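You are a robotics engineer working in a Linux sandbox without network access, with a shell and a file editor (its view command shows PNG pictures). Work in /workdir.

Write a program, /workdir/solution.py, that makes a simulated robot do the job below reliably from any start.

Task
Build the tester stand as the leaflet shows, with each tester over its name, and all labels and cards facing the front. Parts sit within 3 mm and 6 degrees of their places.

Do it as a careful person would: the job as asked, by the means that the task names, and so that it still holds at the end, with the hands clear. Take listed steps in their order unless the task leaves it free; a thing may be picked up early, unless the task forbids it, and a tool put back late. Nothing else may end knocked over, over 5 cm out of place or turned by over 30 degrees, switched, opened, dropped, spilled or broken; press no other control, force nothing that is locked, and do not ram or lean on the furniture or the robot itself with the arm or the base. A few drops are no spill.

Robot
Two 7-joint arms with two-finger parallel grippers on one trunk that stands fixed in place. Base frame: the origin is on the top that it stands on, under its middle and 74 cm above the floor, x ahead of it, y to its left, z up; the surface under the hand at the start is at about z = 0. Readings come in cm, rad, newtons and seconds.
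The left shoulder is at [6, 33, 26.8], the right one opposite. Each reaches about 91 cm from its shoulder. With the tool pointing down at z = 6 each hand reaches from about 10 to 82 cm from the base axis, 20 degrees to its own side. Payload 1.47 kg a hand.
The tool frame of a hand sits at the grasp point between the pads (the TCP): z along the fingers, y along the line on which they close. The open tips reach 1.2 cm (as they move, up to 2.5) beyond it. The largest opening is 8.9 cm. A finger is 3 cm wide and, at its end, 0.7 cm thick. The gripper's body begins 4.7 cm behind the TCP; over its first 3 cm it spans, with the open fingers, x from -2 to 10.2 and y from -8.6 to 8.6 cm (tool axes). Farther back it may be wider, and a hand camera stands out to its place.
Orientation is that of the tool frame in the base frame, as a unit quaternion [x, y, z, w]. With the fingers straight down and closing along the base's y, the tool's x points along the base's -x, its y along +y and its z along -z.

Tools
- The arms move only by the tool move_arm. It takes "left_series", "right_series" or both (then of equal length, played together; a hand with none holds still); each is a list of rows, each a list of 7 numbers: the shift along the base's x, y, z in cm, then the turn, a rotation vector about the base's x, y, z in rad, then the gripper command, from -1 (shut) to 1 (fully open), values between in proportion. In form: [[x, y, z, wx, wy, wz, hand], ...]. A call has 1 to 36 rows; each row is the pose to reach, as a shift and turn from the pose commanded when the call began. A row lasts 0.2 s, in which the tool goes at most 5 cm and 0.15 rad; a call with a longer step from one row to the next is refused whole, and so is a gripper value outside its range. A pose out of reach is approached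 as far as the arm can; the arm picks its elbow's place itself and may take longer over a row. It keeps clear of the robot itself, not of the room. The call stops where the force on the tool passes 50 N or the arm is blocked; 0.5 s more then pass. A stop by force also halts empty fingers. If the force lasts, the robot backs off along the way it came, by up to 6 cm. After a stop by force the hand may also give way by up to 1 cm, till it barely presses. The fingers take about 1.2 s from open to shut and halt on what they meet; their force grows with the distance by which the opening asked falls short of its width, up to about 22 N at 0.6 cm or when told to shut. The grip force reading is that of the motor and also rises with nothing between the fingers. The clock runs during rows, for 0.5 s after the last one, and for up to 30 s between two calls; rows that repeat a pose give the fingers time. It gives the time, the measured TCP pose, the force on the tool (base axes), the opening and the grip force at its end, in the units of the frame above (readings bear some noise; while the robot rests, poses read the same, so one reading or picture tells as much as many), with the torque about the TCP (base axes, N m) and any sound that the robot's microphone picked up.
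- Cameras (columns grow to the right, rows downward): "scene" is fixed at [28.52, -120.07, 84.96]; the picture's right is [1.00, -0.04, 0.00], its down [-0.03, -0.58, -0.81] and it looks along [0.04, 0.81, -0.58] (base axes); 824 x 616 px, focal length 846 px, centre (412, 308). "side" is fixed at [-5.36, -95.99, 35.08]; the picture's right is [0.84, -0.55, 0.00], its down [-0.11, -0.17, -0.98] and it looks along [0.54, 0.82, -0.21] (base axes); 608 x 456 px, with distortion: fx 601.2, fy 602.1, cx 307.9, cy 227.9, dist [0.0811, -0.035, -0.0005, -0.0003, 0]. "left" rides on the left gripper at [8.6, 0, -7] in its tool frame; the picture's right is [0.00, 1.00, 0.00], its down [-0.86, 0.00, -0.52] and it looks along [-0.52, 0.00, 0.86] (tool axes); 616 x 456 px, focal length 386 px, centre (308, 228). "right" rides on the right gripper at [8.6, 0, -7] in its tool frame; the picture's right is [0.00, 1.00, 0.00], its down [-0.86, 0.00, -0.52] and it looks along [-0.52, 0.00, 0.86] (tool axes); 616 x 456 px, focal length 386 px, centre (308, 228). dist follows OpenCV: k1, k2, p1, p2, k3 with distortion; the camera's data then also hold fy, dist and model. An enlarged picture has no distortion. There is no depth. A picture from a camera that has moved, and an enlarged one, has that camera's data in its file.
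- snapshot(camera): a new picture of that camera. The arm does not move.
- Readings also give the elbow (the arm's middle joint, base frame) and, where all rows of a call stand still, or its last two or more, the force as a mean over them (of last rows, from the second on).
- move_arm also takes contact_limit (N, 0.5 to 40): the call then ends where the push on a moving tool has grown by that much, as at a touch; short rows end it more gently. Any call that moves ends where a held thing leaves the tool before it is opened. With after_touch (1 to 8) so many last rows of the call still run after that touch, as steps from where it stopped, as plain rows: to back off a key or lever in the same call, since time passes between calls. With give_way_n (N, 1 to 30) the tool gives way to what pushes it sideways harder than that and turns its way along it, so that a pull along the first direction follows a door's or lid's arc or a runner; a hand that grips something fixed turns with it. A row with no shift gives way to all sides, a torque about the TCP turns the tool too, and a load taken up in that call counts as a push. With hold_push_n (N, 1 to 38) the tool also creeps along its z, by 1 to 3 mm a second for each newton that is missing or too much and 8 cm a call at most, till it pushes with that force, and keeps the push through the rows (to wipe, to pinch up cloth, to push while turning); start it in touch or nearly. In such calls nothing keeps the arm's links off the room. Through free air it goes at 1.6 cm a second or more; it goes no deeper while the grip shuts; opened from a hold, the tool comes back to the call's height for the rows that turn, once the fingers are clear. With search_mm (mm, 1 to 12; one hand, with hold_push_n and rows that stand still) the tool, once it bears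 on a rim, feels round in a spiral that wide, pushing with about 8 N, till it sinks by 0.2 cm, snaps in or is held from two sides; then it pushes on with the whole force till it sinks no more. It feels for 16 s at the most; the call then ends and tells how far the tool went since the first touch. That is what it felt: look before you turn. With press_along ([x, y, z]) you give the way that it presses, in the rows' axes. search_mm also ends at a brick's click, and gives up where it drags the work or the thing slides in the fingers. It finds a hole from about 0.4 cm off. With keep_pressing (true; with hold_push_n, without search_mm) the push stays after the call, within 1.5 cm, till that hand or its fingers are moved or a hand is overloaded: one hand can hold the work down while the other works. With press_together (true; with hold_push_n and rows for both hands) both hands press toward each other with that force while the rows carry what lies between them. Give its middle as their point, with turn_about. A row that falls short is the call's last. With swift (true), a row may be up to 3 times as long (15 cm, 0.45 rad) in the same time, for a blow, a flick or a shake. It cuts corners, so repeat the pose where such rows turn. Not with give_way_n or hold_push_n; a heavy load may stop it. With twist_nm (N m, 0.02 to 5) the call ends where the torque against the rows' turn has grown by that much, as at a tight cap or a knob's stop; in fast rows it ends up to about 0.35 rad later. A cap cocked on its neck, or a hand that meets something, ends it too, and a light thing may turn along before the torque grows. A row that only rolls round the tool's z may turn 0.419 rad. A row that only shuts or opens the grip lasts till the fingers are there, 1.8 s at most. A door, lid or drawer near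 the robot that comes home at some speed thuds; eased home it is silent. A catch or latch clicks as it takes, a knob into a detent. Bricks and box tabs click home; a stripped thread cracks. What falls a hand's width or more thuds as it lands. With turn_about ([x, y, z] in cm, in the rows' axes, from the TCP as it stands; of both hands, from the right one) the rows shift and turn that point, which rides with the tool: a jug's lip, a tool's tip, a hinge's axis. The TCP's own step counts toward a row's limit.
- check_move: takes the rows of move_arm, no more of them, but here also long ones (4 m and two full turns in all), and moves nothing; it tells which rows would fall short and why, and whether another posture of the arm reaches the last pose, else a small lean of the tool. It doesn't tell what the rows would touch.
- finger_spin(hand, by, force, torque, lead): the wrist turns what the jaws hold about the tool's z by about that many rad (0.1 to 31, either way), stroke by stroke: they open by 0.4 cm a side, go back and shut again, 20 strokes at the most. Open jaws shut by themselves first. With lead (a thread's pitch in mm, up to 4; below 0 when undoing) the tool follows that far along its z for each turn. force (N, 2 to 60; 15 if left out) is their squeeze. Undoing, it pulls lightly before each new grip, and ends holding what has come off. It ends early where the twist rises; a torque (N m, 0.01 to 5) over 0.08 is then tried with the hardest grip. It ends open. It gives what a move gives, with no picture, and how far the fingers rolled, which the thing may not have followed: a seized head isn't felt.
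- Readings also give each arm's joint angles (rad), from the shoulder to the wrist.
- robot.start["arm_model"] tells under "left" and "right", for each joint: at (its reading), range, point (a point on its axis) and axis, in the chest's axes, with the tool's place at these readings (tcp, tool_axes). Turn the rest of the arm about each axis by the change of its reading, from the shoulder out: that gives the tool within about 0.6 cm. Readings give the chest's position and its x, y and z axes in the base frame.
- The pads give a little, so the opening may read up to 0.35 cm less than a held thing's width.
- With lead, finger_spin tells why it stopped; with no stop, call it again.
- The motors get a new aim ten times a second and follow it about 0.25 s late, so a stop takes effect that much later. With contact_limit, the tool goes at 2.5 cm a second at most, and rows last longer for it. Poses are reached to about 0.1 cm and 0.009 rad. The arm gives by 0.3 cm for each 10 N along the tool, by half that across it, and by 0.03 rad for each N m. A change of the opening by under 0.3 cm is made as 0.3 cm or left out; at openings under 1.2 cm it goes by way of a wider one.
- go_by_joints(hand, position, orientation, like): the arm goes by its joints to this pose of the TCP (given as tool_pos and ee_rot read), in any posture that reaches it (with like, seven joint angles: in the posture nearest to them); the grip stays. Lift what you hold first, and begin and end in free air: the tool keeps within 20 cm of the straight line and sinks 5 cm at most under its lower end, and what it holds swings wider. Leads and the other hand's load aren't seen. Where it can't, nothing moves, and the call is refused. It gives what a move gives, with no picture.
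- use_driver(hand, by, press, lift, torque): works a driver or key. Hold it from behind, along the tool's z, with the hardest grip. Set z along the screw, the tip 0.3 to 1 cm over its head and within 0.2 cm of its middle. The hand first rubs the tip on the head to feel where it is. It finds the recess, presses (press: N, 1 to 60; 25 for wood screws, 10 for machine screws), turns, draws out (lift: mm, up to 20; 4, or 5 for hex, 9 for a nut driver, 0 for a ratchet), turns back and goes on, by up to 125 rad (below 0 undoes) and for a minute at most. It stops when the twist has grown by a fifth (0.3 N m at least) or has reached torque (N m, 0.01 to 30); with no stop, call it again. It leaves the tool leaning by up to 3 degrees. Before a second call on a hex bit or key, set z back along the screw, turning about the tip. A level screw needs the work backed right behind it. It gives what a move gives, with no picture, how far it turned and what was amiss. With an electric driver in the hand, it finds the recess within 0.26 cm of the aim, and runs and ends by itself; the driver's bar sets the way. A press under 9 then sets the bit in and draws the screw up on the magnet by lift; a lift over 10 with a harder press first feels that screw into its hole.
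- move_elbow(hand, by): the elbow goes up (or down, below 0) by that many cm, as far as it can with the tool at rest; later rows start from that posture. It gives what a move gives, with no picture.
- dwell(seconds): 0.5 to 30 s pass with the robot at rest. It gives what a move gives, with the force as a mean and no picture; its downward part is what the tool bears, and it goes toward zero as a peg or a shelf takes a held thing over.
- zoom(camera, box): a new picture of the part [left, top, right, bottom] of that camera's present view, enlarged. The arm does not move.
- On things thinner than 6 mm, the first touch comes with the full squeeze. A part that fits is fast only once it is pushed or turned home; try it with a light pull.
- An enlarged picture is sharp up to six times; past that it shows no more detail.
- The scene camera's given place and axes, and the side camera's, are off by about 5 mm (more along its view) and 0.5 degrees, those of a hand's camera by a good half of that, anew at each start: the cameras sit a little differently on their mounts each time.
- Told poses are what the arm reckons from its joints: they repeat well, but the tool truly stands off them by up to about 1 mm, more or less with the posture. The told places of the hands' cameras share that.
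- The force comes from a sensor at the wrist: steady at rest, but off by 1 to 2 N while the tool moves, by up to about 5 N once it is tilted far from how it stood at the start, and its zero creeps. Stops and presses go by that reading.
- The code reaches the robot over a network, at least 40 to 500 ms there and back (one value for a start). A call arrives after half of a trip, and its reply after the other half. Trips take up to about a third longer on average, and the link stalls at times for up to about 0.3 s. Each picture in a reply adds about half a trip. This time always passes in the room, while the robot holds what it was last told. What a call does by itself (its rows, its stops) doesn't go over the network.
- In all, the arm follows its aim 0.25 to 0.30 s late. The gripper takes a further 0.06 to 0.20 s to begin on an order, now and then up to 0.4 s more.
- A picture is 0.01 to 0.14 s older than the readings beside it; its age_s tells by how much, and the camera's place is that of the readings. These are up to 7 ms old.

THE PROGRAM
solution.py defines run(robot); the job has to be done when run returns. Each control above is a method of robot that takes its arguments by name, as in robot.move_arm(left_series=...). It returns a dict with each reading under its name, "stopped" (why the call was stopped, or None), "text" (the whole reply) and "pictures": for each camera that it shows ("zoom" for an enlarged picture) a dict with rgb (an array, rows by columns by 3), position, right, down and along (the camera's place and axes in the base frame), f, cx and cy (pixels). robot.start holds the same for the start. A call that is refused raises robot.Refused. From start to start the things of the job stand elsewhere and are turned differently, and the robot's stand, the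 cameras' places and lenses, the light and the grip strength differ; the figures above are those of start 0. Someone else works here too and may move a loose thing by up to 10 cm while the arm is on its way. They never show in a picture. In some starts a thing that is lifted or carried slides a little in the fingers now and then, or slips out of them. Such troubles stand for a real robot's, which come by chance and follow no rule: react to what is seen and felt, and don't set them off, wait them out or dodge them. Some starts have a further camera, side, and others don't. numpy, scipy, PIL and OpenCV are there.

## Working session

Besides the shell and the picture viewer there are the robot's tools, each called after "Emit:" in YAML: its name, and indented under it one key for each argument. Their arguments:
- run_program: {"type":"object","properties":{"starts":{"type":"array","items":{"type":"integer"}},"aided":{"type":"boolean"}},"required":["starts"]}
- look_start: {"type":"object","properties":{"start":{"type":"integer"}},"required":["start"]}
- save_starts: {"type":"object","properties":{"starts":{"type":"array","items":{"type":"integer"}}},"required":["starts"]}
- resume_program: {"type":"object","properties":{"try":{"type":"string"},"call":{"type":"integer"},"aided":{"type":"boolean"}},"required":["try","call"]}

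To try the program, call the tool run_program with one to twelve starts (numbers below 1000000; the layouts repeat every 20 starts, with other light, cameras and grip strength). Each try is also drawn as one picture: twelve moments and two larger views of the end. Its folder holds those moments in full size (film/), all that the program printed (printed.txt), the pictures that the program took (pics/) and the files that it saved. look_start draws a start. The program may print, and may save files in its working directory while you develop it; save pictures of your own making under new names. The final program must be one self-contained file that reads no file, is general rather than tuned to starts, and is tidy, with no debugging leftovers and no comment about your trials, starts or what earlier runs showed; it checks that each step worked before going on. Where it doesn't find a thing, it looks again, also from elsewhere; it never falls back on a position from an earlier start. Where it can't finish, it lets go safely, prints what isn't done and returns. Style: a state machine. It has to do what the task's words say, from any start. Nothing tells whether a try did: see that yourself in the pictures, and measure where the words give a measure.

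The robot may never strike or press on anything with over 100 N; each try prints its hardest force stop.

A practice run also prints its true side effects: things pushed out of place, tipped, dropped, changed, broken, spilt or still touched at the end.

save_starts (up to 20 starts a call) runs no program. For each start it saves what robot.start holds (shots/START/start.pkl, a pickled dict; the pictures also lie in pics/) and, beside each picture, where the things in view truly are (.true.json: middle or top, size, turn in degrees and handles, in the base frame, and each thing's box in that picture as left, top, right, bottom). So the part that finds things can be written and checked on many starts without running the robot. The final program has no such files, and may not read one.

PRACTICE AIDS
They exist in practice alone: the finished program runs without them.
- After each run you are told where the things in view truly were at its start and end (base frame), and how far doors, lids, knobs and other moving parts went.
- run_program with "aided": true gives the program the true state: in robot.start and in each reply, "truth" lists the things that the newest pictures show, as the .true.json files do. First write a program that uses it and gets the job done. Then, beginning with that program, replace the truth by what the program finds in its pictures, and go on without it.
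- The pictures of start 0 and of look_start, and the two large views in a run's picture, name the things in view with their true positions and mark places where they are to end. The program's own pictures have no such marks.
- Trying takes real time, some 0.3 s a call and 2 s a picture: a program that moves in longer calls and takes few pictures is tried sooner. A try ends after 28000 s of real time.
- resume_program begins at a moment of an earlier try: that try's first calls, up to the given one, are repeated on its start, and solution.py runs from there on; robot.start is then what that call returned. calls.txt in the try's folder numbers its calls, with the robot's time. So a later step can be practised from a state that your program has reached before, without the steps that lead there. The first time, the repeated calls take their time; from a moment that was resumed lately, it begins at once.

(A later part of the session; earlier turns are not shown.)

```bash
cd /workdir; ls; wc -l src/*; cat dev/build.py; cat dev/tw.py; grep -n -i "twist\|leave_turned" src/*
```

```text
dev
old
pics
runs
shots
solution.py
src
start0
v
   104 src/a_geometry.py
   285 src/b_shapes.py
   206 src/d_fit.py
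   424 src/e_parts.py
   194 src/f_robot.py
   202 src/g_find.py
   442 src/h_plan.py
   103 src/i_move.py
   331 src/j_eyes.py
   355 src/k_job.py
  2646 total
"""build.py [tail.py ...]: concatenates src/ (and dev tails) into solution.py"""
import glob,sys,os
os.chdir('/workdir')
s=''.join(open(f).read() for f in sorted(glob.glob('src/*.py')))
for t in sys.argv[1:]:
    s+='\n\n'+(open('dev/'+t).read() if t.endswith('.py') else t)+'\n'
open('solution.py','w').write(s)
compile(s,'solution.py','exec')
print(len(s.splitlines()),'lines')
import random
SUM=open('sum.txt','w'); N=collections.Counter()
def note(*a): print('#%d'%PX.n,*a,file=SUM,flush=True); log('  ***',*a)
def choose(s):
    s.part=next((p for p in (s.kit.plinth,*s.kit.testers) if N[p]<3),None)
    return s.locate if s.part else None
Job.choose=choose
def plans(s,part,relays):
    global TWISTS
    s.rehearsals={}; TWISTS=(random.choice((20,-20,35,-35)),)
    w=Ways(s,part,2); w.upright=[g for g in w.upright if abs(g.tool[2,0])>.2 and random.random()<.6]
    yield from w.twist_plans()
Planner.plans=plans
_mp=Job.make_plan
def make_plan(s):
    t=true_of(s.part); note(s.part.name,'true',t['centre'],t['yaw'],t.get('tilt'),'believed %.0f'%heading(s.part.T)); N[s.part]+=1
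    if N[s.part]>2: return s.choose
    r=_mp(s); p=s.plan
    if p and r==s.approach: note('   twist',p.grasp.roll,'width',p.grasp.width,'open',p.grasp.approach_opening,'tilt %.0f'%(180-tilt(p.start@p.grasp.tool)))
    return r
Job.make_plan=make_plan
_lt=Job.leave_turned
def leave_turned(s):
    note('   shut to %.2f'%s.rig.width(s.side),s.rig.reply[s.side+'_contact_force']); return _lt(s)
Job.leave_turned=leave_turned
src/a_geometry.py:40:def twist(x):
src/d_fit.py:161:                holder.T = frames[i] @ twist(x[6 * i:6 * i + 6]) @ starts[i]
src/e_parts.py:56:class Twist(Grasp):
src/h_plan.py:11:TWISTS = (-20, 20, -35, 35)
src/h_plan.py:214:        yield from ways.twist_plans()
src/h_plan.py:381:    def twist_plans(self):
src/h_plan.py:386:        twists = {Twist(grasp.tool, grasp.width, grasp.cost + abs(turn) / 10, grasp.play + abs(turn) / 13, turn): grasp
src/h_plan.py:387:                  for grasp, turn in itertools.product(self.upright, TWISTS)}
src/h_plan.py:388:        for start, twist, costs in itertools.islice(self.takes(part.T, twists), 12):
src/h_plan.py:389:            goal = start @ spin(EZ, twist.roll)
src/h_plan.py:390:            sequels = self.relaying(goal, [twists[twist]], self.standing_stops)[:6]
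src/h_plan.py:391:            yield from cheapest(Plan(part, side, twist, start, goal, cost, sequels)
src/k_job.py:156:        if isinstance(grasp, Twist):
src/k_job.py:157:            return self.leave_turned
src/k_job.py:165:    def leave_turned(self):
```

```bash
cd /workdir; cat src/h_plan*
```

```text
# ---------------------------------------------------------------- planning

TIGHT, ROOMY = 0.3, 1.5
HOVER_GAP = 0.5
CARRY_GAP, SAG = 3.2, 1.5
OVER_TESTERS = 12.5
RELAY_COST, FAILURE_COST = 2.0, 0.5
SPOT_PITCH, MOST_TAKES = 4.5, 60
TWISTS = (-20, 20, -35, 35)
WIDE_BERTH, ELBOW_ROOM = 36.0, 16.0
BARRED = np.full(2, np.inf)
GRIP_ERROR, CARD_GRIP_ERROR = [0.3, 0.08, 0.3, 0.7, 3.0, 2.0], [0.3, 0.03, 0.3, 0.25, 3.0, 0.3]


def clearance(points, things, enough=3.0):
    """The least distance from the points to the table and the things, up to enough."""
    least = min(enough, points[:, 2].min())
    low, high = points.min(axis=0) - enough, points.max(axis=0) + enough
    for thing in things:
        corners = carry(thing.T, thing.corners)
        if np.all(corners.max(axis=0) > low) and np.all(corners.min(axis=0) < high):
            local = carry(inverse(thing.T), points)
            local = local[box_distance(local, *thing.shape.bounds) < least]
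            if len(local):
                least = min(least, thing.shape.distance(local).min())
    return least


def approach_clearance(tool, opening, things):
    """How near the gripper comes to anything as it goes straight down to the tool pose."""
    points = carry(tool, gripper_skin(opening))
    points = points[points[:, 2] < 23]
    least = clearance(points, things)
    for lift in (1.5, 3, 5, 7.5, 10, 13):
        if least > 0:
            least = min(least, clearance(points + EZ * lift, things))
    return least


def summit(legs):
    return max(leg.end[2, 3] for leg in legs)


def effort(legs):
    return summit(legs) + 0.1 * sum(apart(leg.start, leg.end)[0] for leg in legs)


def points_down(tool):
    return tool[2, 2] < -0.45 and abs(tool[2, 1]) < 0.72


@dataclass
class Load:
    """A part in a hand: its pose in the tool frame now and when it was gripped, and where it was taken from."""
    part: Part
    grasp: Grasp
    held: np.ndarray
    gripped: np.ndarray
    origin: np.ndarray
    setbacks: int = 0

    def pinched(self, tool, T):
        """The pose near a given one that the pads allow the part, with its likely error; a card lies flat on them."""
        if not self.part.is_card:
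            return T, (GRIP_ERROR, tool)
        held = inverse(tool) @ T
        held = turn_onto(held[:3, 1], EY * np.sign(held[1, 1])) @ held
        return tool @ shift(y=-held[1, 3]) @ held, (CARD_GRIP_ERROR, tool)


@dataclass
class Plan:
    """Which hand takes a part from a pose, how, and where it sets it down.

    That is its seat, or else a place from which one of the sequels can take it there.
    """
    part: Part
    side: str
    grasp: Grasp
    start: np.ndarray
    goal: np.ndarray
    cost: float
    sequels: list = ()
    rehearsed: bool = False
    roll: float = None

    @property
    def final(self):
        return not self.sequels


def cheapest(plans):
    return sorted((plan for plan in plans if plan.cost < np.inf), key=lambda plan: plan.cost)


class Planner:
    """Rates the hands' poses and finds the routes between them."""

    def __init__(self, rig, kit):
        self.rig, self.kit = rig, kit
        self.failures, self.rehearsals = [], {}

    def note_failure(self, plan):
        self.failures.append((plan.side, plan.start @ plan.grasp.entry))

    def failure_costs(self, tool):
        """For each hand, what speaks against a grip at a pose because one like it has failed."""
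        alike = [side for side, T in self.failures if np.all(np.less(apart(T, tool), (2.5, 12)))]
        return FAILURE_COST * (len(alike) + np.array([alike.count(side) for side in SIDES]))

    def stretch_cost(self, side, tool):
        """Grows where the arm is too folded or too stretched for a pose."""
        wrist = carry(tool, -EZ * WRIST)
        distance = np.linalg.norm(wrist - self.rig.shoulder[side])
        columns = np.array([shoulder[:2] for shoulder in self.rig.shoulder.values()])
        gap, core_gap = (np.linalg.norm(carry(tool, points)[:, None, :2] - columns, axis=-1).min()
                         for points in (gripper_skin(3.0, 3.0), [-6 * EZ]))
        if not 17 < distance < 71 or gap < 5.5 or core_gap < 12.5:
            return np.inf
        across = np.linalg.norm(wrist - self.rig.shoulder[other(side)])
        return (max(0, 28 - distance) / 5 + max(0, distance - 62) / 5 + max(0, 9 - gap) / 3 + max(0, 19 - across) / 4
                + max(0, abs(self.easy_roll(side, tool)) - 160) / 50)

    def easy_roll(self, side, tool):
        """The wrist's roll at a pose with the elbow up; it is at its ends with the camera toward the elbow."""
        reach = carry(tool, -EZ * WRIST) - self.rig.shoulder[side]
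        forearm = np.degrees(np.arctan2(reach[1], reach[0])) - 15 * np.sign(self.rig.shoulder[side][1])
        return wrapped(180 + self.rig.roll_sign[side] * (hand_yaw(tool) - forearm))

    def turns(self, side, start, end, roll):
        """The ways to turn from start to end, each with the wrist's roll after it, the likeliest first."""
        easy = self.easy_roll(side, end)
        nearest = wrapped(hand_yaw(end) - hand_yaw(start))
        options = []
        for turn in (nearest, nearest - 360, nearest + 360):
            rough = roll + self.rig.roll_sign[side] * turn
            options.append((turn, rough + wrapped(easy - rough)))
        return sorted((option for option in options if abs(option[1]) < 215),
                      key=lambda option: abs(option[0]) + 12 * max(0, abs(option[1]) - 170))

    def route(self, start, end, turn, opening, load, lane=(-np.inf, np.inf)):
        """Up, across within a lane (a range of x) and down again.

        It runs as low as leaves room for the hand and for its load, even if that sags.
        """
        hand, things = gripper_skin(round(opening, 1), 1.5), self.kit.obstacles(load and load.part)

        def room_at(T):
            cargo = [carry(raised(T, -sag) @ load.held, load.part.skin) for sag in (0, SAG)] if load else []
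            return clearance(np.vstack([carry(T, hand), *cargo]), things)

        room = ROOMY if load else min(ROOMY, room_at(start) - 0.05, room_at(end) - 0.05)
        for level in np.arange(min(start[2, 3], end[2, 3]), 55, 1.5):
            risen = [raised(T, max(0.0, level - T[2, 3])) for T in (start, end)]
            middle = Leg(*(shift(np.clip(T[0, 3], *lane) - T[0, 3]) @ T for T in risen), turn)
            across = [Leg(risen[0], middle.start), middle, Leg(middle.end, risen[1])]
            if all(room_at(T) >= room for leg in across for T in leg.even(1.5, 7)):
                break
            room = ROOMY
        legs = [Leg(start, risen[0]), *across, Leg(risen[1], end)]
        return [leg for leg in legs if leg is middle or apart(leg.start, leg.end)[0] > 0.05]

    def routes(self, side, start, end, roll, opening, load=None):
        """The ways from start to end, the likeliest first, each with the wrist's roll after it.

        A load is rather taken round the front of tall things than over them.
        """
        turns = self.turns(side, start, end, roll)
        for turn, after in turns:
            ways = [self.route(start, end, turn, opening, load)]
            if load and summit(ways[0]) > max(start[2, 3], end[2, 3]) + 3:
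                ways += [self.route(start, end, turn, opening, load, (-np.inf, end[0, 3] - gap)) for gap in (3, 6, 9)]
            yield from ((legs, after) for legs in sorted(ways, key=effort))
        for turn, after in turns if min(start[0, 3], end[0, 3]) < WIDE_BERTH - 5 else ():
            yield self.route(start, end, turn, opening, load, (WIDE_BERTH, np.inf)), after

    def routes_from_here(self, side, end, load=None):
        return self.routes(side, self.rig.tool(side), end, self.rig.roll(side), self.rig.width(side), load)

    def lift_height(self, part, T):
        """How far a part has to rise from a pose to be clear of a holder, socket or pocket there."""
        skin = carry(T, part.skin)
        for lift in np.arange(CARRY_GAP, 14, 0.5):
            if clearance(skin + EZ * (lift - SAG), self.kit.things(part)) > ROOMY:
                return lift
        return CARRY_GAP + part.depth

    def hover(self, part, T, grasp):
        """The pose above a grasp at which the fingers are clear of the part and of any tester beside it."""
        tool = T @ grasp.entry
        tips = carry(tool, gripper_skin(grasp.approach_opening, 1.5))[:, 2].min()
        return raised(tool, max(carry(T, part.corners)[:, 2].max() + 2.5, OVER_TESTERS) - tips)

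    def tool_costs(self, tool, width, opening, things):
        """For each hand, how awkward it is to grip or let go at a pose, and to come and go there."""
        if not points_down(tool):
            return BARRED
        costs = np.array([self.stretch_cost(side, tool) for side in SIDES])
        costs += 3 * abs(tool[2, 1]) + max(0, 135 - tilt(tool)) / 8
        eye = carry(tool, self.rig.on_tool[SIDES[0]][:3, 3])
        if costs.min() == np.inf or any(thing.hides(tool[None, :3, 3], eye, 0.0)[0] for thing in things):
            return BARRED
        room = min(approach_clearance(tool, opening, things), clearance(carry(tool, gripper_skin(width)), things),
                   clearance(carry(tool, wrist_skin()), set(things) - {self.kit.trunk}) - 1.0)
        return costs + 2.5 * max(0, 1.0 - room) if room > TIGHT else BARRED

    def plans(self, part, relays):
        """All ways to get a part to its seat or nearer to it, the best first, given the relays that it has had."""
        ways, self.rehearsals = Ways(self, part, RELAY_COST * (1 + 2 * relays)), {}
        yield from ways.roomy_plans()
        yield from ways.cramped_plans()
        yield from ways.twist_plans()
        for blocker in ways.blockers():
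            yield from Ways(self, blocker, RELAY_COST, keep_off=part.middle()).cramped_plans()
        yield from ways.drag_plans()

    def workable(self, plan):
        """Whether the arms, from where they are, can go through a plan and on from there to the seat."""
        if not plan.rehearsed:
            plan.rehearsed, plan.roll = True, self.rehearse(plan)
        return plan.roll is not None and (plan.final or any(map(self.workable, plan.sequels)))

    def approaches(self, side, part, start, grasp):
        """The ways on which an arm gets from where it is to a grip and up again, by the wrist's roll there."""
        rig, take = self.rig, start @ grasp.entry
        key = side, take.tobytes(), grasp.approach_opening
        if key not in self.rehearsals:
            hover, lifted = self.hover(part, start, grasp), raised(take, self.lift_height(part, start))
            found = self.rehearsals[key] = {}
            for legs, roll in self.routes(side, rig.tool(side), hover, rig.roll(side), grasp.approach_opening):
                legs += [Leg(hover, take), Leg(take, lifted)]
                if roll not in found and rig.reaches(side, legs):
                    found[roll] = legs
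        return self.rehearsals[key]

    def rehearse(self, plan):
        """The wrist's roll over the part from which its arm can go through the whole of a plan, or None."""
        part, side, grasp = plan.part, plan.side, plan.grasp
        put = raised(plan.goal, plan.final * part.drop) @ grasp.tool
        above = raised(plan.goal, CARRY_GAP + plan.final * part.depth) @ grasp.tool
        load = Load(part, grasp, inverse(grasp.tool), inverse(grasp.tool), plan.start)
        for roll, legs in self.approaches(side, part, plan.start, grasp).items():
            if any(self.rig.reaches(side, legs + onward + [Leg(above, put)])
                   for onward, _ in self.routes(side, legs[-1].end, above, roll, grasp.width, load)):
                return roll
        return None


class Ways:
    """The ways in which one part may get to its seat.

    It goes there straight, or by way of stops on the table, each of which costs a fee: one at which it
    stands and, before that, one at which it lies. No stop is near the place to keep off.
    """

    def __init__(self, planner, part, fee, keep_off=None):
        self.planner, self.kit, self.part, self.fee, self.keep_off = planner, planner.kit, part, fee, keep_off
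        self.things, self.costs = self.kit.obstacles(part), {}
        self.holds = part.grasps + part.low_grasps * part.fallen
        self.upright = [grasp for grasp in self.holds if points_down(grasp.tool)]

    def tool_costs(self, tool, width, opening):
        key = tool.tobytes(), opening
        if key not in self.costs:
            self.costs[key] = self.planner.tool_costs(tool, width, opening, self.things)
        return self.costs[key]

    def take_costs(self, T, grasp):
        tool = T @ grasp.entry
        costs = self.tool_costs(tool, grasp.width, grasp.approach_opening)
        askew = grasp.roll or abs(tool[2, 1]) > 0.1 and not isinstance(grasp, Touch)
        if costs.min() == np.inf or askew and not self.straddles(T, grasp):
            return BARRED
        return costs + self.planner.failure_costs(tool)

    def straddles(self, T, grasp):
        """Whether both fingers come down beside the part, and far enough."""
        tool, part = T @ grasp.entry, Thing(self.part.name, self.part.shape, T)
        tips = carry(tool, [(0, way * grasp.width / 2, finger_tip(grasp.width)) for way in (1, -1)])
        return (tips[:, 2].max() < carry(T, part.corners)[:, 2].max() - 0.35
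                and approach_clearance(tool, grasp.approach_opening, [part]) > 0.2)

    def put_costs(self, T, grasp):
        return self.tool_costs(T @ grasp.tool, grasp.width, grasp.release_opening)

    def alike(self, T):
        return [T] + [T @ upended(self.part.height)] * (self.part.reversible and self.part.fallen)

    def takes(self, T, holds):
        """The grasps with which the part can be taken from a pose, the best first, with the costs for both hands.

        For the pose that the part has now, the robot is asked whether its arms get there.
        """
        found = [(start, grasp, grasp.cost + self.take_costs(start, grasp))
                 for start, grasp in itertools.product(self.alike(T), holds)]
        for start, grasp, costs in sorted(found, key=lambda take: take[2].min())[:MOST_TAKES]:
            for i, side in enumerate(SIDES if T is self.part.T else ()):
                if costs[i] < np.inf and not self.planner.approaches(side, self.part, start, grasp):
                    costs[i] = np.inf
            if costs.min() < np.inf:
                yield start, grasp, costs

    def endings(self):
        """The grasps with which the part can be seated, each with the seat and the costs for both hands."""
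        found = []
        for grasp, seat in itertools.product(self.upright, self.kit.seats(self.part)):
            costs = self.put_costs(raised(seat, self.part.drop), grasp)
            if costs.min() < np.inf:
                found.append((grasp, seat, costs + grasp.cost + 0.5 * max(0, (seat @ grasp.tool)[0, 0] + 0.5)))
        return sorted(found, key=lambda ending: ending[2].min())

    def free_poses(self, attitude):
        """Poses, within the span of the boards, at which the part rests on one level top with room around it."""
        kit, part = self.kit, self.part
        span = np.vstack([carry(base.T, base.corners) for base in kit.things(*kit.parts)])
        rows = np.arange(span[:, 1].min() + 3, span[:, 1].max() - 2, SPOT_PITCH)
        for spot in itertools.product(np.arange(span[:, 0].max() - 3, 12, -SPOT_PITCH), rows):
            if self.keep_off is None or np.linalg.norm(self.keep_off[:2] - spot) > ELBOW_ROOM:
                T = kit.set_on_floor(part, shift(*spot) @ attitude @ shift(z=-part.height / 2))
                corners = carry(T, part.corners)
                floors = kit.floor(part, 0.8 * corners + 0.2 * corners.mean(axis=0))
                footprint = carry(T, part.skin) * (1, 1, 0) + EZ * (floors[0] + 1)
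                if np.ptp(floors) == 0 and floors[0] < STAND_TOP and clearance(footprint, self.things) > 0.8:
                    yield T

    def stops(self, attitudes, plans_from):
        """The best few stops for each attitude, each given as the best plans that lead on from it."""
        found = []
        for attitude in attitudes:
            options = [plans[:3] for plans in map(plans_from, self.free_poses(attitude)) if plans]
            found += sorted(options, key=lambda plans: plans[0].cost)[:6]
        return found

    def standing_stops(self):
        attitudes = [spin(EZ, turn) for turn in (-90, -135, -45, -180, 0) if self.part is not self.kit.header]
        return self.stops(attitudes, lambda T: self.seating([T], self.endings[:5]))

    def lying_stops(self):
        """Stops on a flank that a fallen part is near to having up, with its top not pointing away."""
        part, flanks = self.part, np.array(AXES[2:])
        nearness = flanks @ part.T[2, :3]
        ups = flanks[nearness > nearness.max() - 0.3]
        tipped = [pose(turn=[-EZ, np.cross(up, -EZ), up]) for up in ups if part.fallen and not part.is_card]
        attitudes = [spin(EZ, turn) @ T for T in tipped for turn in (0, -45, 45, -90, 90)]
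        return self.stops(attitudes, lambda T: self.onward(T, self.standing_stops))

    def seating(self, starts, endings):
        return cheapest(Plan(self.part, side, grasp, start, seat, cost)
                        for start, (grasp, seat, put) in itertools.product(starts, endings)
                        for side, cost in zip(SIDES, put + self.take_costs(start, grasp)))

    def relaying(self, T, holds, stops):
        """Plans that take the part to one of the stops, with the dozen best grasps that can."""
        options = (cheapest(Plan(self.part, side, grasp, start, sequels[0].start,
                                 self.fee + sequels[0].cost + cost / 2, sequels) for sequels in stops
                            for side, cost in zip(SIDES, take + self.put_costs(sequels[0].start, grasp)))
                   for start, grasp, take in (self.takes(T, holds) if stops else []))
        return cheapest(itertools.chain(*itertools.islice(filter(None, options), 12)))

    def onward(self, T, stops):
        return cheapest(self.seating(self.alike(T), self.endings)[:40] + self.relaying(T, self.upright, stops)[:40])

    def roomy_plans(self):
        T, limit = self.part.T, self.fee + 1 + min((put.min() for _, _, put in self.endings), default=0)
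        yield from [plan for plan in self.onward(T, []) if plan.cost < limit][:8]
        yield from self.onward(T, self.standing_stops)
        yield from self.relaying(T, self.holds, self.lying_stops)[:30]

    def cramped_plans(self):
        """Plans that take the part to a stop with any grasp at all."""
        holds = self.holds + [variant for grasp in self.holds for variant in grasp.cramped]
        upright = [grasp for grasp in holds if points_down(grasp.tool)]
        yield from self.relaying(self.part.T, upright, self.standing_stops)[:30]
        yield from self.relaying(self.part.T, holds, self.lying_stops)[:30]

    def twist_plans(self):
        """Plans that turn a part that stands free, so that a hand can get at it."""
        part = self.part
        if part.fallen or part.is_card or any(apart(T, part.T)[0] < 1 for T in self.kit.sockets(part)):
            return
        twists = {Twist(grasp.tool, grasp.width, grasp.cost + abs(turn) / 10, grasp.play + abs(turn) / 13, turn): grasp
                  for grasp, turn in itertools.product(self.upright, TWISTS)}
        for start, twist, costs in itertools.islice(self.takes(part.T, twists), 12):
            goal = start @ spin(EZ, twist.roll)
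            sequels = self.relaying(goal, [twists[twist]], self.standing_stops)[:6]
            yield from cheapest(Plan(part, side, twist, start, goal, cost, sequels)
                                for side, cost in zip(SIDES, costs) if sequels)

    def blockers(self):
        """The loose parts that keep the hands from this one, those first that alone do so."""
        loose = [part for part in self.kit.parts if part in self.things and not part.is_card and not part.seated]
        fixed, groups = [thing for thing in self.things if thing not in loose], []
        for start, grasp in itertools.product(self.alike(self.part.T), self.holds):
            opening = grasp.cramped[0].approach_opening
            costs = functools.partial(self.planner.tool_costs, start @ grasp.tool, grasp.width, opening)
            if costs(fixed).min() < np.inf:
                groups.append([part for part in loose if costs([part]).min() == np.inf])
        return dict.fromkeys(itertools.chain(*sorted(groups, key=len)))

    def drag_room(self, T):
        """Below 0 where the dragged part would do more than brush against something."""
        return clearance(carry(T, self.part.skin * (0.75, 0.75, 1)), self.things, 0.05)

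    def drag_ways(self):
        """Straight and curved ways on which the part can be dragged, in steps of 1 cm."""
        part, least = self.part, self.drag_room(self.part.T) - 0.05
        for direction, swerve in itertools.product(range(0, 360, 30), (0, -1, 1, -3, 3, -7, 7)):
            along = (self.kit.stand.T @ spin(EZ, direction))[:3, 0] * (1, 1, 0)
            way = (pose(along * cm) @ turned(part.T, part.middle(), swerve * min(cm, 8)) for cm in range(1, 17))
            yield list(itertools.takewhile(lambda T: self.drag_room(T) > least, way))

    def drag_goals(self):
        """The poses that the part can be dragged to, those first at which it is easily gripped from above."""
        part, rated = self.part, []
        probes = [grasp for grasp in self.holds if tilt(self.kit.laid_flat(part, part.T) @ grasp.tool) > 170]
        for T in (T for way in self.drag_ways() for T in way[3::3]):
            flat = self.kit.laid_flat(part, T)
            cost = min((grasp.cost + self.take_costs(flat, grasp).min() for grasp in probes), default=np.inf)
            if cost < np.inf and self.drag_room(flat) > 0:
                rated.append((cost + np.dot(apart(part.T, T), (0.2, 0.015)) + 2 * apart(T, flat)[0], T))
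        return [T for _, T in sorted(rated, key=lambda entry: entry[0])]

    def drag_plans(self):
        """Plans that drag a low part out of a tight spot, to a pose from which there are plans for it."""
        part = self.part
        low = part.fallen and not part.is_card or part is self.kit.plinth
        touches = list(itertools.islice(self.takes(part.T, part.touches()), 8 * low))
        for goal in self.drag_goals()[:12] if touches else ():
            flat, found = self.kit.laid_flat(part, goal), []
            sequels = self.onward(flat, self.standing_stops) + self.relaying(flat, self.holds, self.lying_stops)
            for start, touch, costs in touches if sequels else ():
                end = goal @ inverse(part.T) @ start
                way = Leg(start @ touch.tool, end @ touch.tool).even(3, 20)
                costs = costs + np.max([self.tool_costs(tool, touch.width, touch.width) for tool in way], axis=0)
                found += [Plan(part, side, touch, start, end, cost, cheapest(sequels)[:6])
                          for side, cost in zip(SIDES, costs)]
            yield from cheapest(found)[:4]
```

```bash
cd /workdir; cat src/k_job*; cat src/i_move*
```

```text
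# ---------------------------------------------------------------- the job

ROUNDS_PER_PART, RECOVERIES, REPEATS = 16, 24, 6
PLACE_TOLERANCE, TURN_TOLERANCE = 0.3, 6.0
SLACK = 0.05
TOUCH = 4.0
HEAVIEST_PART = 2.5


class Job:
    """The state machine: each state is a method that returns the next one."""

    def __init__(self, robot):
        self.rig, self.kit = Rig(robot), Kit()
        self.planner = Planner(self.rig, self.kit)
        self.mover = Mover(self.rig, self.planner)
        self.eyes = Eyes(self.rig, self.kit, self.mover)
        self.part = self.plan = self.load = None
        self.surveyed, self.front_known, self.tare = False, False, 0.0
        self.rounds = collections.Counter()

    def run(self):
        state = self.survey
        while state:
            try:
                state = state()
            except (Trouble, self.rig.robot.Refused) as trouble:
                print(f"Trouble: {trouble}.")
                hopeful = self.spend_round(str(trouble), REPEATS) and self.spend_round("troubles", RECOVERIES)
                state = self.recover if hopeful else self.finish

    @property
    def side(self):
        return self.plan.side

    def spend_round(self, what, limit):
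        self.rounds[what] += 1
        return self.rounds[what] <= limit

    def survey(self):
        """Calibrates both cameras on the stand and finds the boards and parts."""
        kit, eyes = self.kit, self.eyes
        for side, board in zip(SIDES, (kit.card_board, kit.tester_board)):
            self.mover.park(other(side))
            for _ in range(3):
                eyes.find(kit.stand, [side])
                if eyes.calibrate(side):
                    break
            else:
                raise Trouble("the stand can't be measured")
            views = eyes.hunt(board, kit.likely_place(board), [side])
            for part in kit.parts:
                if kit.home(part) is board:
                    eyes.search(part, views, board.middle())
        for part in kit.parts:
            if not part.known:
                eyes.find(part)
        self.surveyed = True
        return self.choose

    def choose(self):
        """Takes up the first step of the leaflet that is not done."""
        self.part = next((part for part in self.kit.parts if not part.seated), None)
        if self.part is None:
            return self.review
        return self.locate if self.spend_round(self.part, ROUNDS_PER_PART) else self.finish

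    def locate(self):
        part = self.part
        if not self.kit.stand.known:
            self.eyes.find(self.kit.stand)
        self.eyes.find(part)
        if part.fallen:
            self.eyes.inspect(part)
        self.front_known = not part.label or self.eyes.read_label(part)
        if self.front_known and self.in_place(part, 3) and self.seat([part], self.eyes.front_pictures([part])):
            return self.choose
        return self.make_plan

    def in_place(self, part, leeway=1):
        distance, angle = min(apart(part.T, self.kit.seat_line(part, seat)) for seat in self.kit.seats(part))
        return distance < leeway * PLACE_TOLERANCE and angle < leeway * TURN_TOLERANCE

    def seat(self, parts, views):
        """Notes which of the parts the pictures show in place. Returns whether all are."""
        seen = self.eyes.measure_seated(parts, views)
        for part in parts:
            part.on_stand = inverse(self.kit.stand.T) @ part.T if part in seen and self.in_place(part) else None
            if not part.seated:
                print(f"The {part.name} is not seen in its place.")
        return all(part.seated for part in parts)

    def make_plan(self):
        """Chooses the next move; a part whose front can't be told where it is is first set down elsewhere."""
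        for side in SIDES:
            self.mover.park(side)
        plans = self.planner.plans(self.part, self.rounds["relays", self.part])
        plan = next(filter(self.planner.workable, (plan for plan in plans if self.front_known or not plan.final)), None)
        if plan is None:
            self.eyes.find_scenery()
            print(f"No hand can take the {self.part.name}.")
            return self.choose if self.spend_round(("no plan", self.part), 3) else self.finish
        self.plan, self.part, plan.part.T = plan, plan.part, plan.start
        return self.approach

    def hover(self):
        return self.planner.hover(self.part, self.part.T, self.plan.grasp)

    def approach(self):
        """Brings the open hand over the part and makes sure that nothing there was moved meanwhile."""
        part, side, eyes = self.part, self.side, self.eyes
        self.rig.grip(side, self.plan.grasp.approach_opening)
        if not self.mover.go(side, self.hover(), roll=self.plan.roll):
            raise Trouble(f"the way to the {part.name} is barred")
        if not eyes.track(side, part):
            print(f"The {part.name} is not where it was.")
            eyes.hunt(part, part.middle())
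            return self.choose
        views = [self.rig.snapshot(side)]
        strays = [thing for thing in self.kit.things(part) if eyes.has_strayed(thing, views)
                  and thing not in (self.kit.card_board, self.kit.tester_board)]
        if strays and self.spend_round(("strays", part), 1):
            eyes.take_stock(nearer_first(strays[0].middle()), strays[0].middle())
            return self.choose
        return self.drag if isinstance(self.plan.grasp, Touch) else self.take

    def drag(self):
        rig, part, side, plan = self.rig, self.part, self.side, self.plan
        self.mover.nudge(side, self.hover())
        touch = part.T @ plan.grasp.tool
        if rig.feel(side, raised(touch, 0.8), 0.5, TOUCH) or not rig.feel(side, raised(touch, -0.8), 0.1, TOUCH - 1):
            raise Trouble(f"the fingers missed the {part.name}")
        here, move = rig.tool(side), plan.goal @ inverse(plan.start)
        rig.rub(side, move @ here)
        part.T, part.views = rig.tool(side) @ inverse(here) @ part.T, []
        self.rise(side)
        return self.choose

    def take(self):
        rig, part, grasp, side = self.rig, self.part, self.plan.grasp, self.side
        self.mover.nudge(side, self.hover())
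        target = part.T @ grasp.entry
        touched = rig.feel(side, target, 0.5, TOUCH + 1)
        if touched and rig.tool(side)[2, 3] > target[2, 3] + 0.4:
            raise Trouble(f"the fingers met something at the {part.name}")
        if not self.eyes.track(side, part, DOUBTFUL) or apart(target, part.T @ grasp.entry)[0] > 0.6:
            raise Trouble(f"the {part.name} is not between the fingers")
        target = part.T @ grasp.entry
        target[2, 3] = rig.tool(side)[2, 3] + (0.25 if touched else max(-0.1, target[2, 3] - rig.tool(side)[2, 3]))
        if apart(rig.tool(side), target)[0] > 0.08:
            self.mover.nudge(side, target)
        self.tare = rig.weight(side)
        rig.grip(side, 0.0)
        if isinstance(grasp, Twist):
            return self.leave_turned
        if not self.grips():
            raise Trouble(f"the grip on the {part.name} missed")
        held = inverse(rig.tool(side)) @ part.T @ grasp.entry @ inverse(grasp.tool)
        self.load = Load(part, grasp, held, held, part.T)
        self.mover.working, part.views = side, []
        return self.lift

    def leave_turned(self):
        self.rig.grip(self.side, self.plan.grasp.approach_opening)
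        self.rise(self.side)
        self.part.T, self.part.views = self.plan.goal, []
        return self.choose

    def lift(self):
        rig, side = self.rig, self.side
        stopped = rig.feel(side, raised(rig.tool(side), self.planner.lift_height(self.part, self.part.T)), 0.5, 12)
        if stopped:
            raise Trouble(f"lifting the {self.part.name} ended early: {stopped}")
        if rig.weight(side) - self.tare > HEAVIEST_PART:
            rig.feel(side, self.load.origin @ inverse(self.load.held), 0.2, TOUCH)
            self.let_go()
            raise Trouble(f"the {self.part.name} was caught on something")
        if not self.holds():
            raise Trouble(f"the {self.part.name} did not come up")
        return self.carry

    def grips(self):
        """Whether the shut fingers stand as far apart as the part is wide."""
        wanted = self.plan.grasp.width
        return max(wanted / 2, wanted - 0.6) < self.rig.width(self.side) < wanted + 0.3

    def holds(self):
        return self.grips() and self.eyes.check_load(self.side, self.load)

    def goal(self, height):
        """The tool pose that has the part that high over where it is to go."""
        goal = self.kit.seat_line(self.part, self.plan.goal) if self.plan.final else self.plan.goal
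        return raised(goal, height) @ inverse(self.load.held)

    def reorient(self):
        """The free hand looks where the stand is, after a bump or when it has moved."""
        self.eyes.find(self.kit.stand, [other(self.side)])
        return self.carry

    def carry(self):
        if not self.mover.go(self.side, self.goal(CARRY_GAP + self.plan.final * self.part.depth), self.load):
            raise Trouble(f"the way with the {self.part.name} is barred")
        self.part.T = self.rig.tool(self.side) @ self.load.held
        return self.align if self.plan.final else self.set_down

    def miss(self):
        """How far the part's foot is from lying straight over its mouth."""
        wanted = self.kit.seat_line(self.part, self.plan.goal)
        foot = self.part.corners[::2]
        now = self.rig.tool(self.side) @ self.load.held
        return np.linalg.norm((carry(now, foot) - carry(wanted, foot))[:, :2], axis=1).max()

    def align(self):
        """Measures the part against its seat and corrects till it hangs straight over it."""
        part, side, azimuths = self.part, self.side, [45, 8]
        for round_ in range(5):
            if not (self.eyes.measure_load(side, self.load, azimuths) and self.grips()):
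                raise Trouble(f"the {part.name} is not in the hand")
            azimuths.reverse()
            if not self.mover.make_room(side, [Leg(self.rig.tool(side), self.goal(part.drop))]):
                raise Trouble(f"the {side} arm can't bring the {part.name} down to its seat")
            first_miss = self.miss()
            for _ in range(5 if round_ else 2):
                if round_ and self.miss() < SLACK:
                    break
                self.mover.nudge(side, self.goal(part.depth + HOVER_GAP))
            if round_ and first_miss < (2 + round_) * SLACK:
                return self.insert
        raise Trouble(f"the {part.name} does not come to rest over its seat")

    def insert(self):
        """Lowers the part, slowly through the mouth and onto the seat, till it bears."""
        rig, part, side = self.rig, self.part, self.side
        start = rig.tool(side)
        height = start[2, 3] - self.goal(0)[2, 3]
        end = part.drop or -0.3
        heights = [height]
        while heights[-1] > end:
            slow = heights[-1] > part.depth - 0.4 or heights[-1] < 0.8
            heights.append(max(end, heights[-1] - (0.1 if slow else 0.35)))
        rig.play(side, [raised(start, h - height) for h in heights[1:]], contact_limit=TOUCH)
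        left = rig.tool(side)[2, 3] - self.goal(0)[2, 3]
        if left < part.drop + 0.25:
            return self.release
        if not self.spend_round(part, ROUNDS_PER_PART):
            raise Trouble(f"the {part.name} does not go in")
        rig.feel(side, start, 0.4, 12)
        return self.align

    def set_down(self):
        rig, side = self.rig, self.side
        if not self.holds():
            raise Trouble(f"the {self.part.name} is not in the hand")
        self.rounds["relays", self.part] += 1
        self.mover.nudge(side, self.goal(CARRY_GAP))
        rig.feel(side, self.goal(0.6), 0.5, TOUCH)
        rig.feel(side, self.goal(-0.5), 0.1, TOUCH)
        self.let_go()
        self.mover.working = None
        return self.choose

    def let_go(self):
        rig, part, side, grasp = self.rig, self.part, self.side, self.load.grasp
        part.T = rig.tool(side) @ self.load.held
        rig.grip(side, grasp.release_opening)
        self.load = None
        self.rise(side)

    def rise(self, side):
        here = self.rig.tool(side)
        self.rig.feel(side, raised(here, self.hover()[2, 3] - here[2, 3]), 0.5, TOUCH + 2)

    def release(self):
        self.let_go()
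        return self.verify

    def verify(self):
        part = self.part
        part.T = self.kit.seat_line(part, self.plan.goal)
        sides = [self.side] + [other(self.side)] * self.eyes.watch_seat(other(self.side), part, 45)
        self.seat([part], [view for side in sides for view in self.eyes.seat_pictures(side, part)])
        self.mover.working = None
        return self.choose

    def review(self):
        """Looks the finished stand over from the front; what is amiss is taken up again."""
        kit = self.kit
        self.eyes.find(kit.stand)
        views = self.eyes.front_pictures(kit.parts)
        self.seat(kit.parts, views)
        for part, view in zip(itertools.cycle([kit.stand, *kit.parts]), views):
            if part in kit.parts and part.label and shows_print(view, part, kit.things(part)) is False:
                print(f"The {part.name} does not face the front.")
                part.on_stand = None
        done = all(part.seated for part in kit.parts)
        return self.finish if done or not self.spend_round("review", 2) else self.choose

    def recover(self):
        """Goes on with a part that is still held, or else gets the hands clear and looks anew."""
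        if self.plan:
            self.planner.note_failure(self.plan)
        if self.load and self.holds():
            in_doubt = self.rig.reply["stopped"] or not self.kit.stand.known
            self.withdraw(self.side)
            self.load.setbacks += 1
            if self.load.setbacks <= 3:
                return self.reorient if in_doubt else self.carry
            self.put_back()
        lost, self.load, self.mover.working = self.load, None, None
        for side in SIDES:
            if self.rig.opening[side] == 0:
                self.rig.grip(side, self.plan.grasp.release_opening)
            self.withdraw(side)
        if lost:
            return self.assess
        return self.choose if self.surveyed else self.survey

    def assess(self):
        """Finds a part that fell, and checks the seated ones, which it may have hit."""
        self.part.known, place = False, self.rig.tool(self.side)[:3, 3]
        self.eyes.find_scenery()
        self.eyes.hunt(self.part, place)
        seated = [part for part in self.kit.parts if part.seated]
        if seated:
            self.seat(seated, self.eyes.front_pictures(seated))
        return self.choose

    def withdraw(self, side):
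        here = self.rig.tool(side)
        if here[2, 3] < 22:
            self.rig.feel(side, raised(here, 22 - here[2, 3]), 0.5, 12)

    def put_back(self):
        """Returns a held part to where it was taken from or, failing that, lowers it where it is."""
        with contextlib.suppress(Trouble):
            self.mover.go(self.side, raised(self.load.origin, 4.5) @ inverse(self.load.held), self.load)
        here = self.rig.tool(self.side)
        self.rig.feel(self.side, raised(here, -(here @ self.load.held)[2, 3]), 0.3, TOUCH)
        self.let_go()

    def finish(self):
        self.mover.working = None
        with contextlib.suppress(Trouble, self.rig.robot.Refused):
            if self.load:
                self.put_back()
            for side in SIDES:
                self.mover.park(side)
        undone = [part.name for part in self.kit.parts if not part.seated]
        print("Not done: " + ", ".join(undone) + "." if undone else "The tester stand is built.")


def run(robot):
    Job(robot).run()


# ---------------------------------------------------------------- getting about

LOOK_FLOOR = 20.0


def bearing_merit(target, azimuth, elevation):
    """Rates a camera's place by how nearly it lies in a direction from the target (azimuth 0: in front)."""
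    wanted = carry(spin(EZ, azimuth) @ spin(EY, elevation), -EX)
    return lambda eye: -np.degrees(np.arccos(np.clip(unit(eye - target) @ wanted, -1, 1))) / 15


class Mover:
    """Takes the hands along planned routes, the idle one out of the other's way."""

    def __init__(self, rig, planner):
        self.rig, self.planner = rig, planner
        self.working = None

    def hand(self, side):
        return Thing("hand", gripper_shape(self.rig.width(side), True), self.rig.tool(side))

    def go(self, side, end, load=None, roll=None):
        """Returns whether there was a way, and if a roll is given, one that leaves the wrist so."""
        legs = self.free_route(side, end, load, roll)
        if not legs and self.idles_about(other(side)):
            self.park(other(side))
            legs = self.free_route(side, end, load, roll)
        stopped = legs and self.rig.follow(side, legs, GENTLE if load else BRISK)
        if stopped and stopped != FELL_SHORT:
            raise Trouble(f"the {side} hand was stopped on its way: {stopped}")
        return bool(legs) and not stopped

    def free_route(self, side, end, load, roll):
        for legs, after in self.planner.routes_from_here(side, end, load):
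            if (roll is None or abs(after - roll) < 180) and self.passes_other_hand(side, legs, load):
                if self.rig.reaches(side, legs):
                    return legs
        return None

    def idles_about(self, side):
        return self.working != side and not self.rig.in_home_posture(side)

    def make_room(self, side, legs):
        """Returns whether the working arm can follow the legs, if need be after parking the other one."""
        if self.idles_about(other(side)) and not self.rig.reaches(side, legs):
            self.park(other(side))
        return self.rig.reaches(side, legs)

    def passes_other_hand(self, side, legs, load):
        points = gripper_skin(round(self.rig.width(side), 1), 3.0)
        if load:
            points = np.vstack([points, carry(load.held, load.part.corners)])
        swept = np.vstack([carry(T, points) for leg in legs for T in leg.even(4, 15)])
        hand, room = self.hand(other(side)), 8.0 if self.idles_about(other(side)) else 3.0
        return hand.shape.distance(carry(inverse(hand.T), swept)).min() > room

    def go_home(self, side):
        """Returns whether there was a way."""
        rig, home = self.rig, self.rig.home(side)
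        if apart(rig.tool(side), home)[0] < 3:
            return True
        legs = next((legs for legs, _ in self.planner.routes_from_here(side, home) if rig.reaches(side, legs)), None)
        return bool(legs) and not rig.follow(side, legs)

    def park(self, side):
        """Brings an arm home, if need be after the other one, or else by its joints from high above the work."""
        rig = self.rig
        if not (self.go_home(side) or self.working != other(side) and self.go_home(other(side)) and self.go_home(side)):
            here = rig.tool(side)
            rig.follow(side, [Leg(here, raised(here, max(0.0, 36 - here[2, 3])))])
        if not rig.in_home_posture(side):
            if rig.tool(side)[2, 3] < 28:
                raise Trouble(f"the {side} hand can't rise")
            rig.take_home_posture(side)

    def vantages(self, side, target, distance, merit):
        """Tool poses, well above the work, from which the camera has the target in its middle."""
        planner, found = self.planner, []
        obstacles = planner.kit.obstacles() + [self.hand(other(side))] * (self.working == other(side))
        for yaw, lean in itertools.product(range(-135, 136, 15), (-30, -15, 0, 10, 20, 30)):
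            tool = self.rig.viewpoint(side, target, distance, yaw, lean, 4)
            eye = carry(tool, self.rig.on_tool[side][:3, 3])
            cost = planner.stretch_cost(side, tool) + abs(yaw) / 400 - merit(eye)
            if cost < np.inf:
                found.append((cost, tool))
        for _, tool in sorted(found, key=lambda entry: entry[0]):
            points = carry(tool, gripper_skin(round(self.rig.width(side), 1), 3.0))
            if points[:, 2].min() > LOOK_FLOOR and clearance(points, obstacles, 5.0) > 3.5:
                yield tool

    def look(self, side, target, distance, merit):
        """Brings a camera to the best place that it can reach. Returns whether it reached any."""
        return any(self.go(side, tool) for tool in itertools.islice(self.vantages(side, target, distance, merit), 8))

    def nudge(self, side, target):
        """Corrects the tool's pose finely: a small lift on the way frees the joints of their friction."""
        here = self.rig.tool(side)
        way = Leg(raised(here, 0.3), raised(target, 0.4)).even(1.0, 3)
        stopped = self.rig.play(side, way + [way[-1], raised(target, 0.15), target, target])
        if stopped:
            raise Trouble(f"the {side} hand was stopped in a small move: {stopped}")
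```

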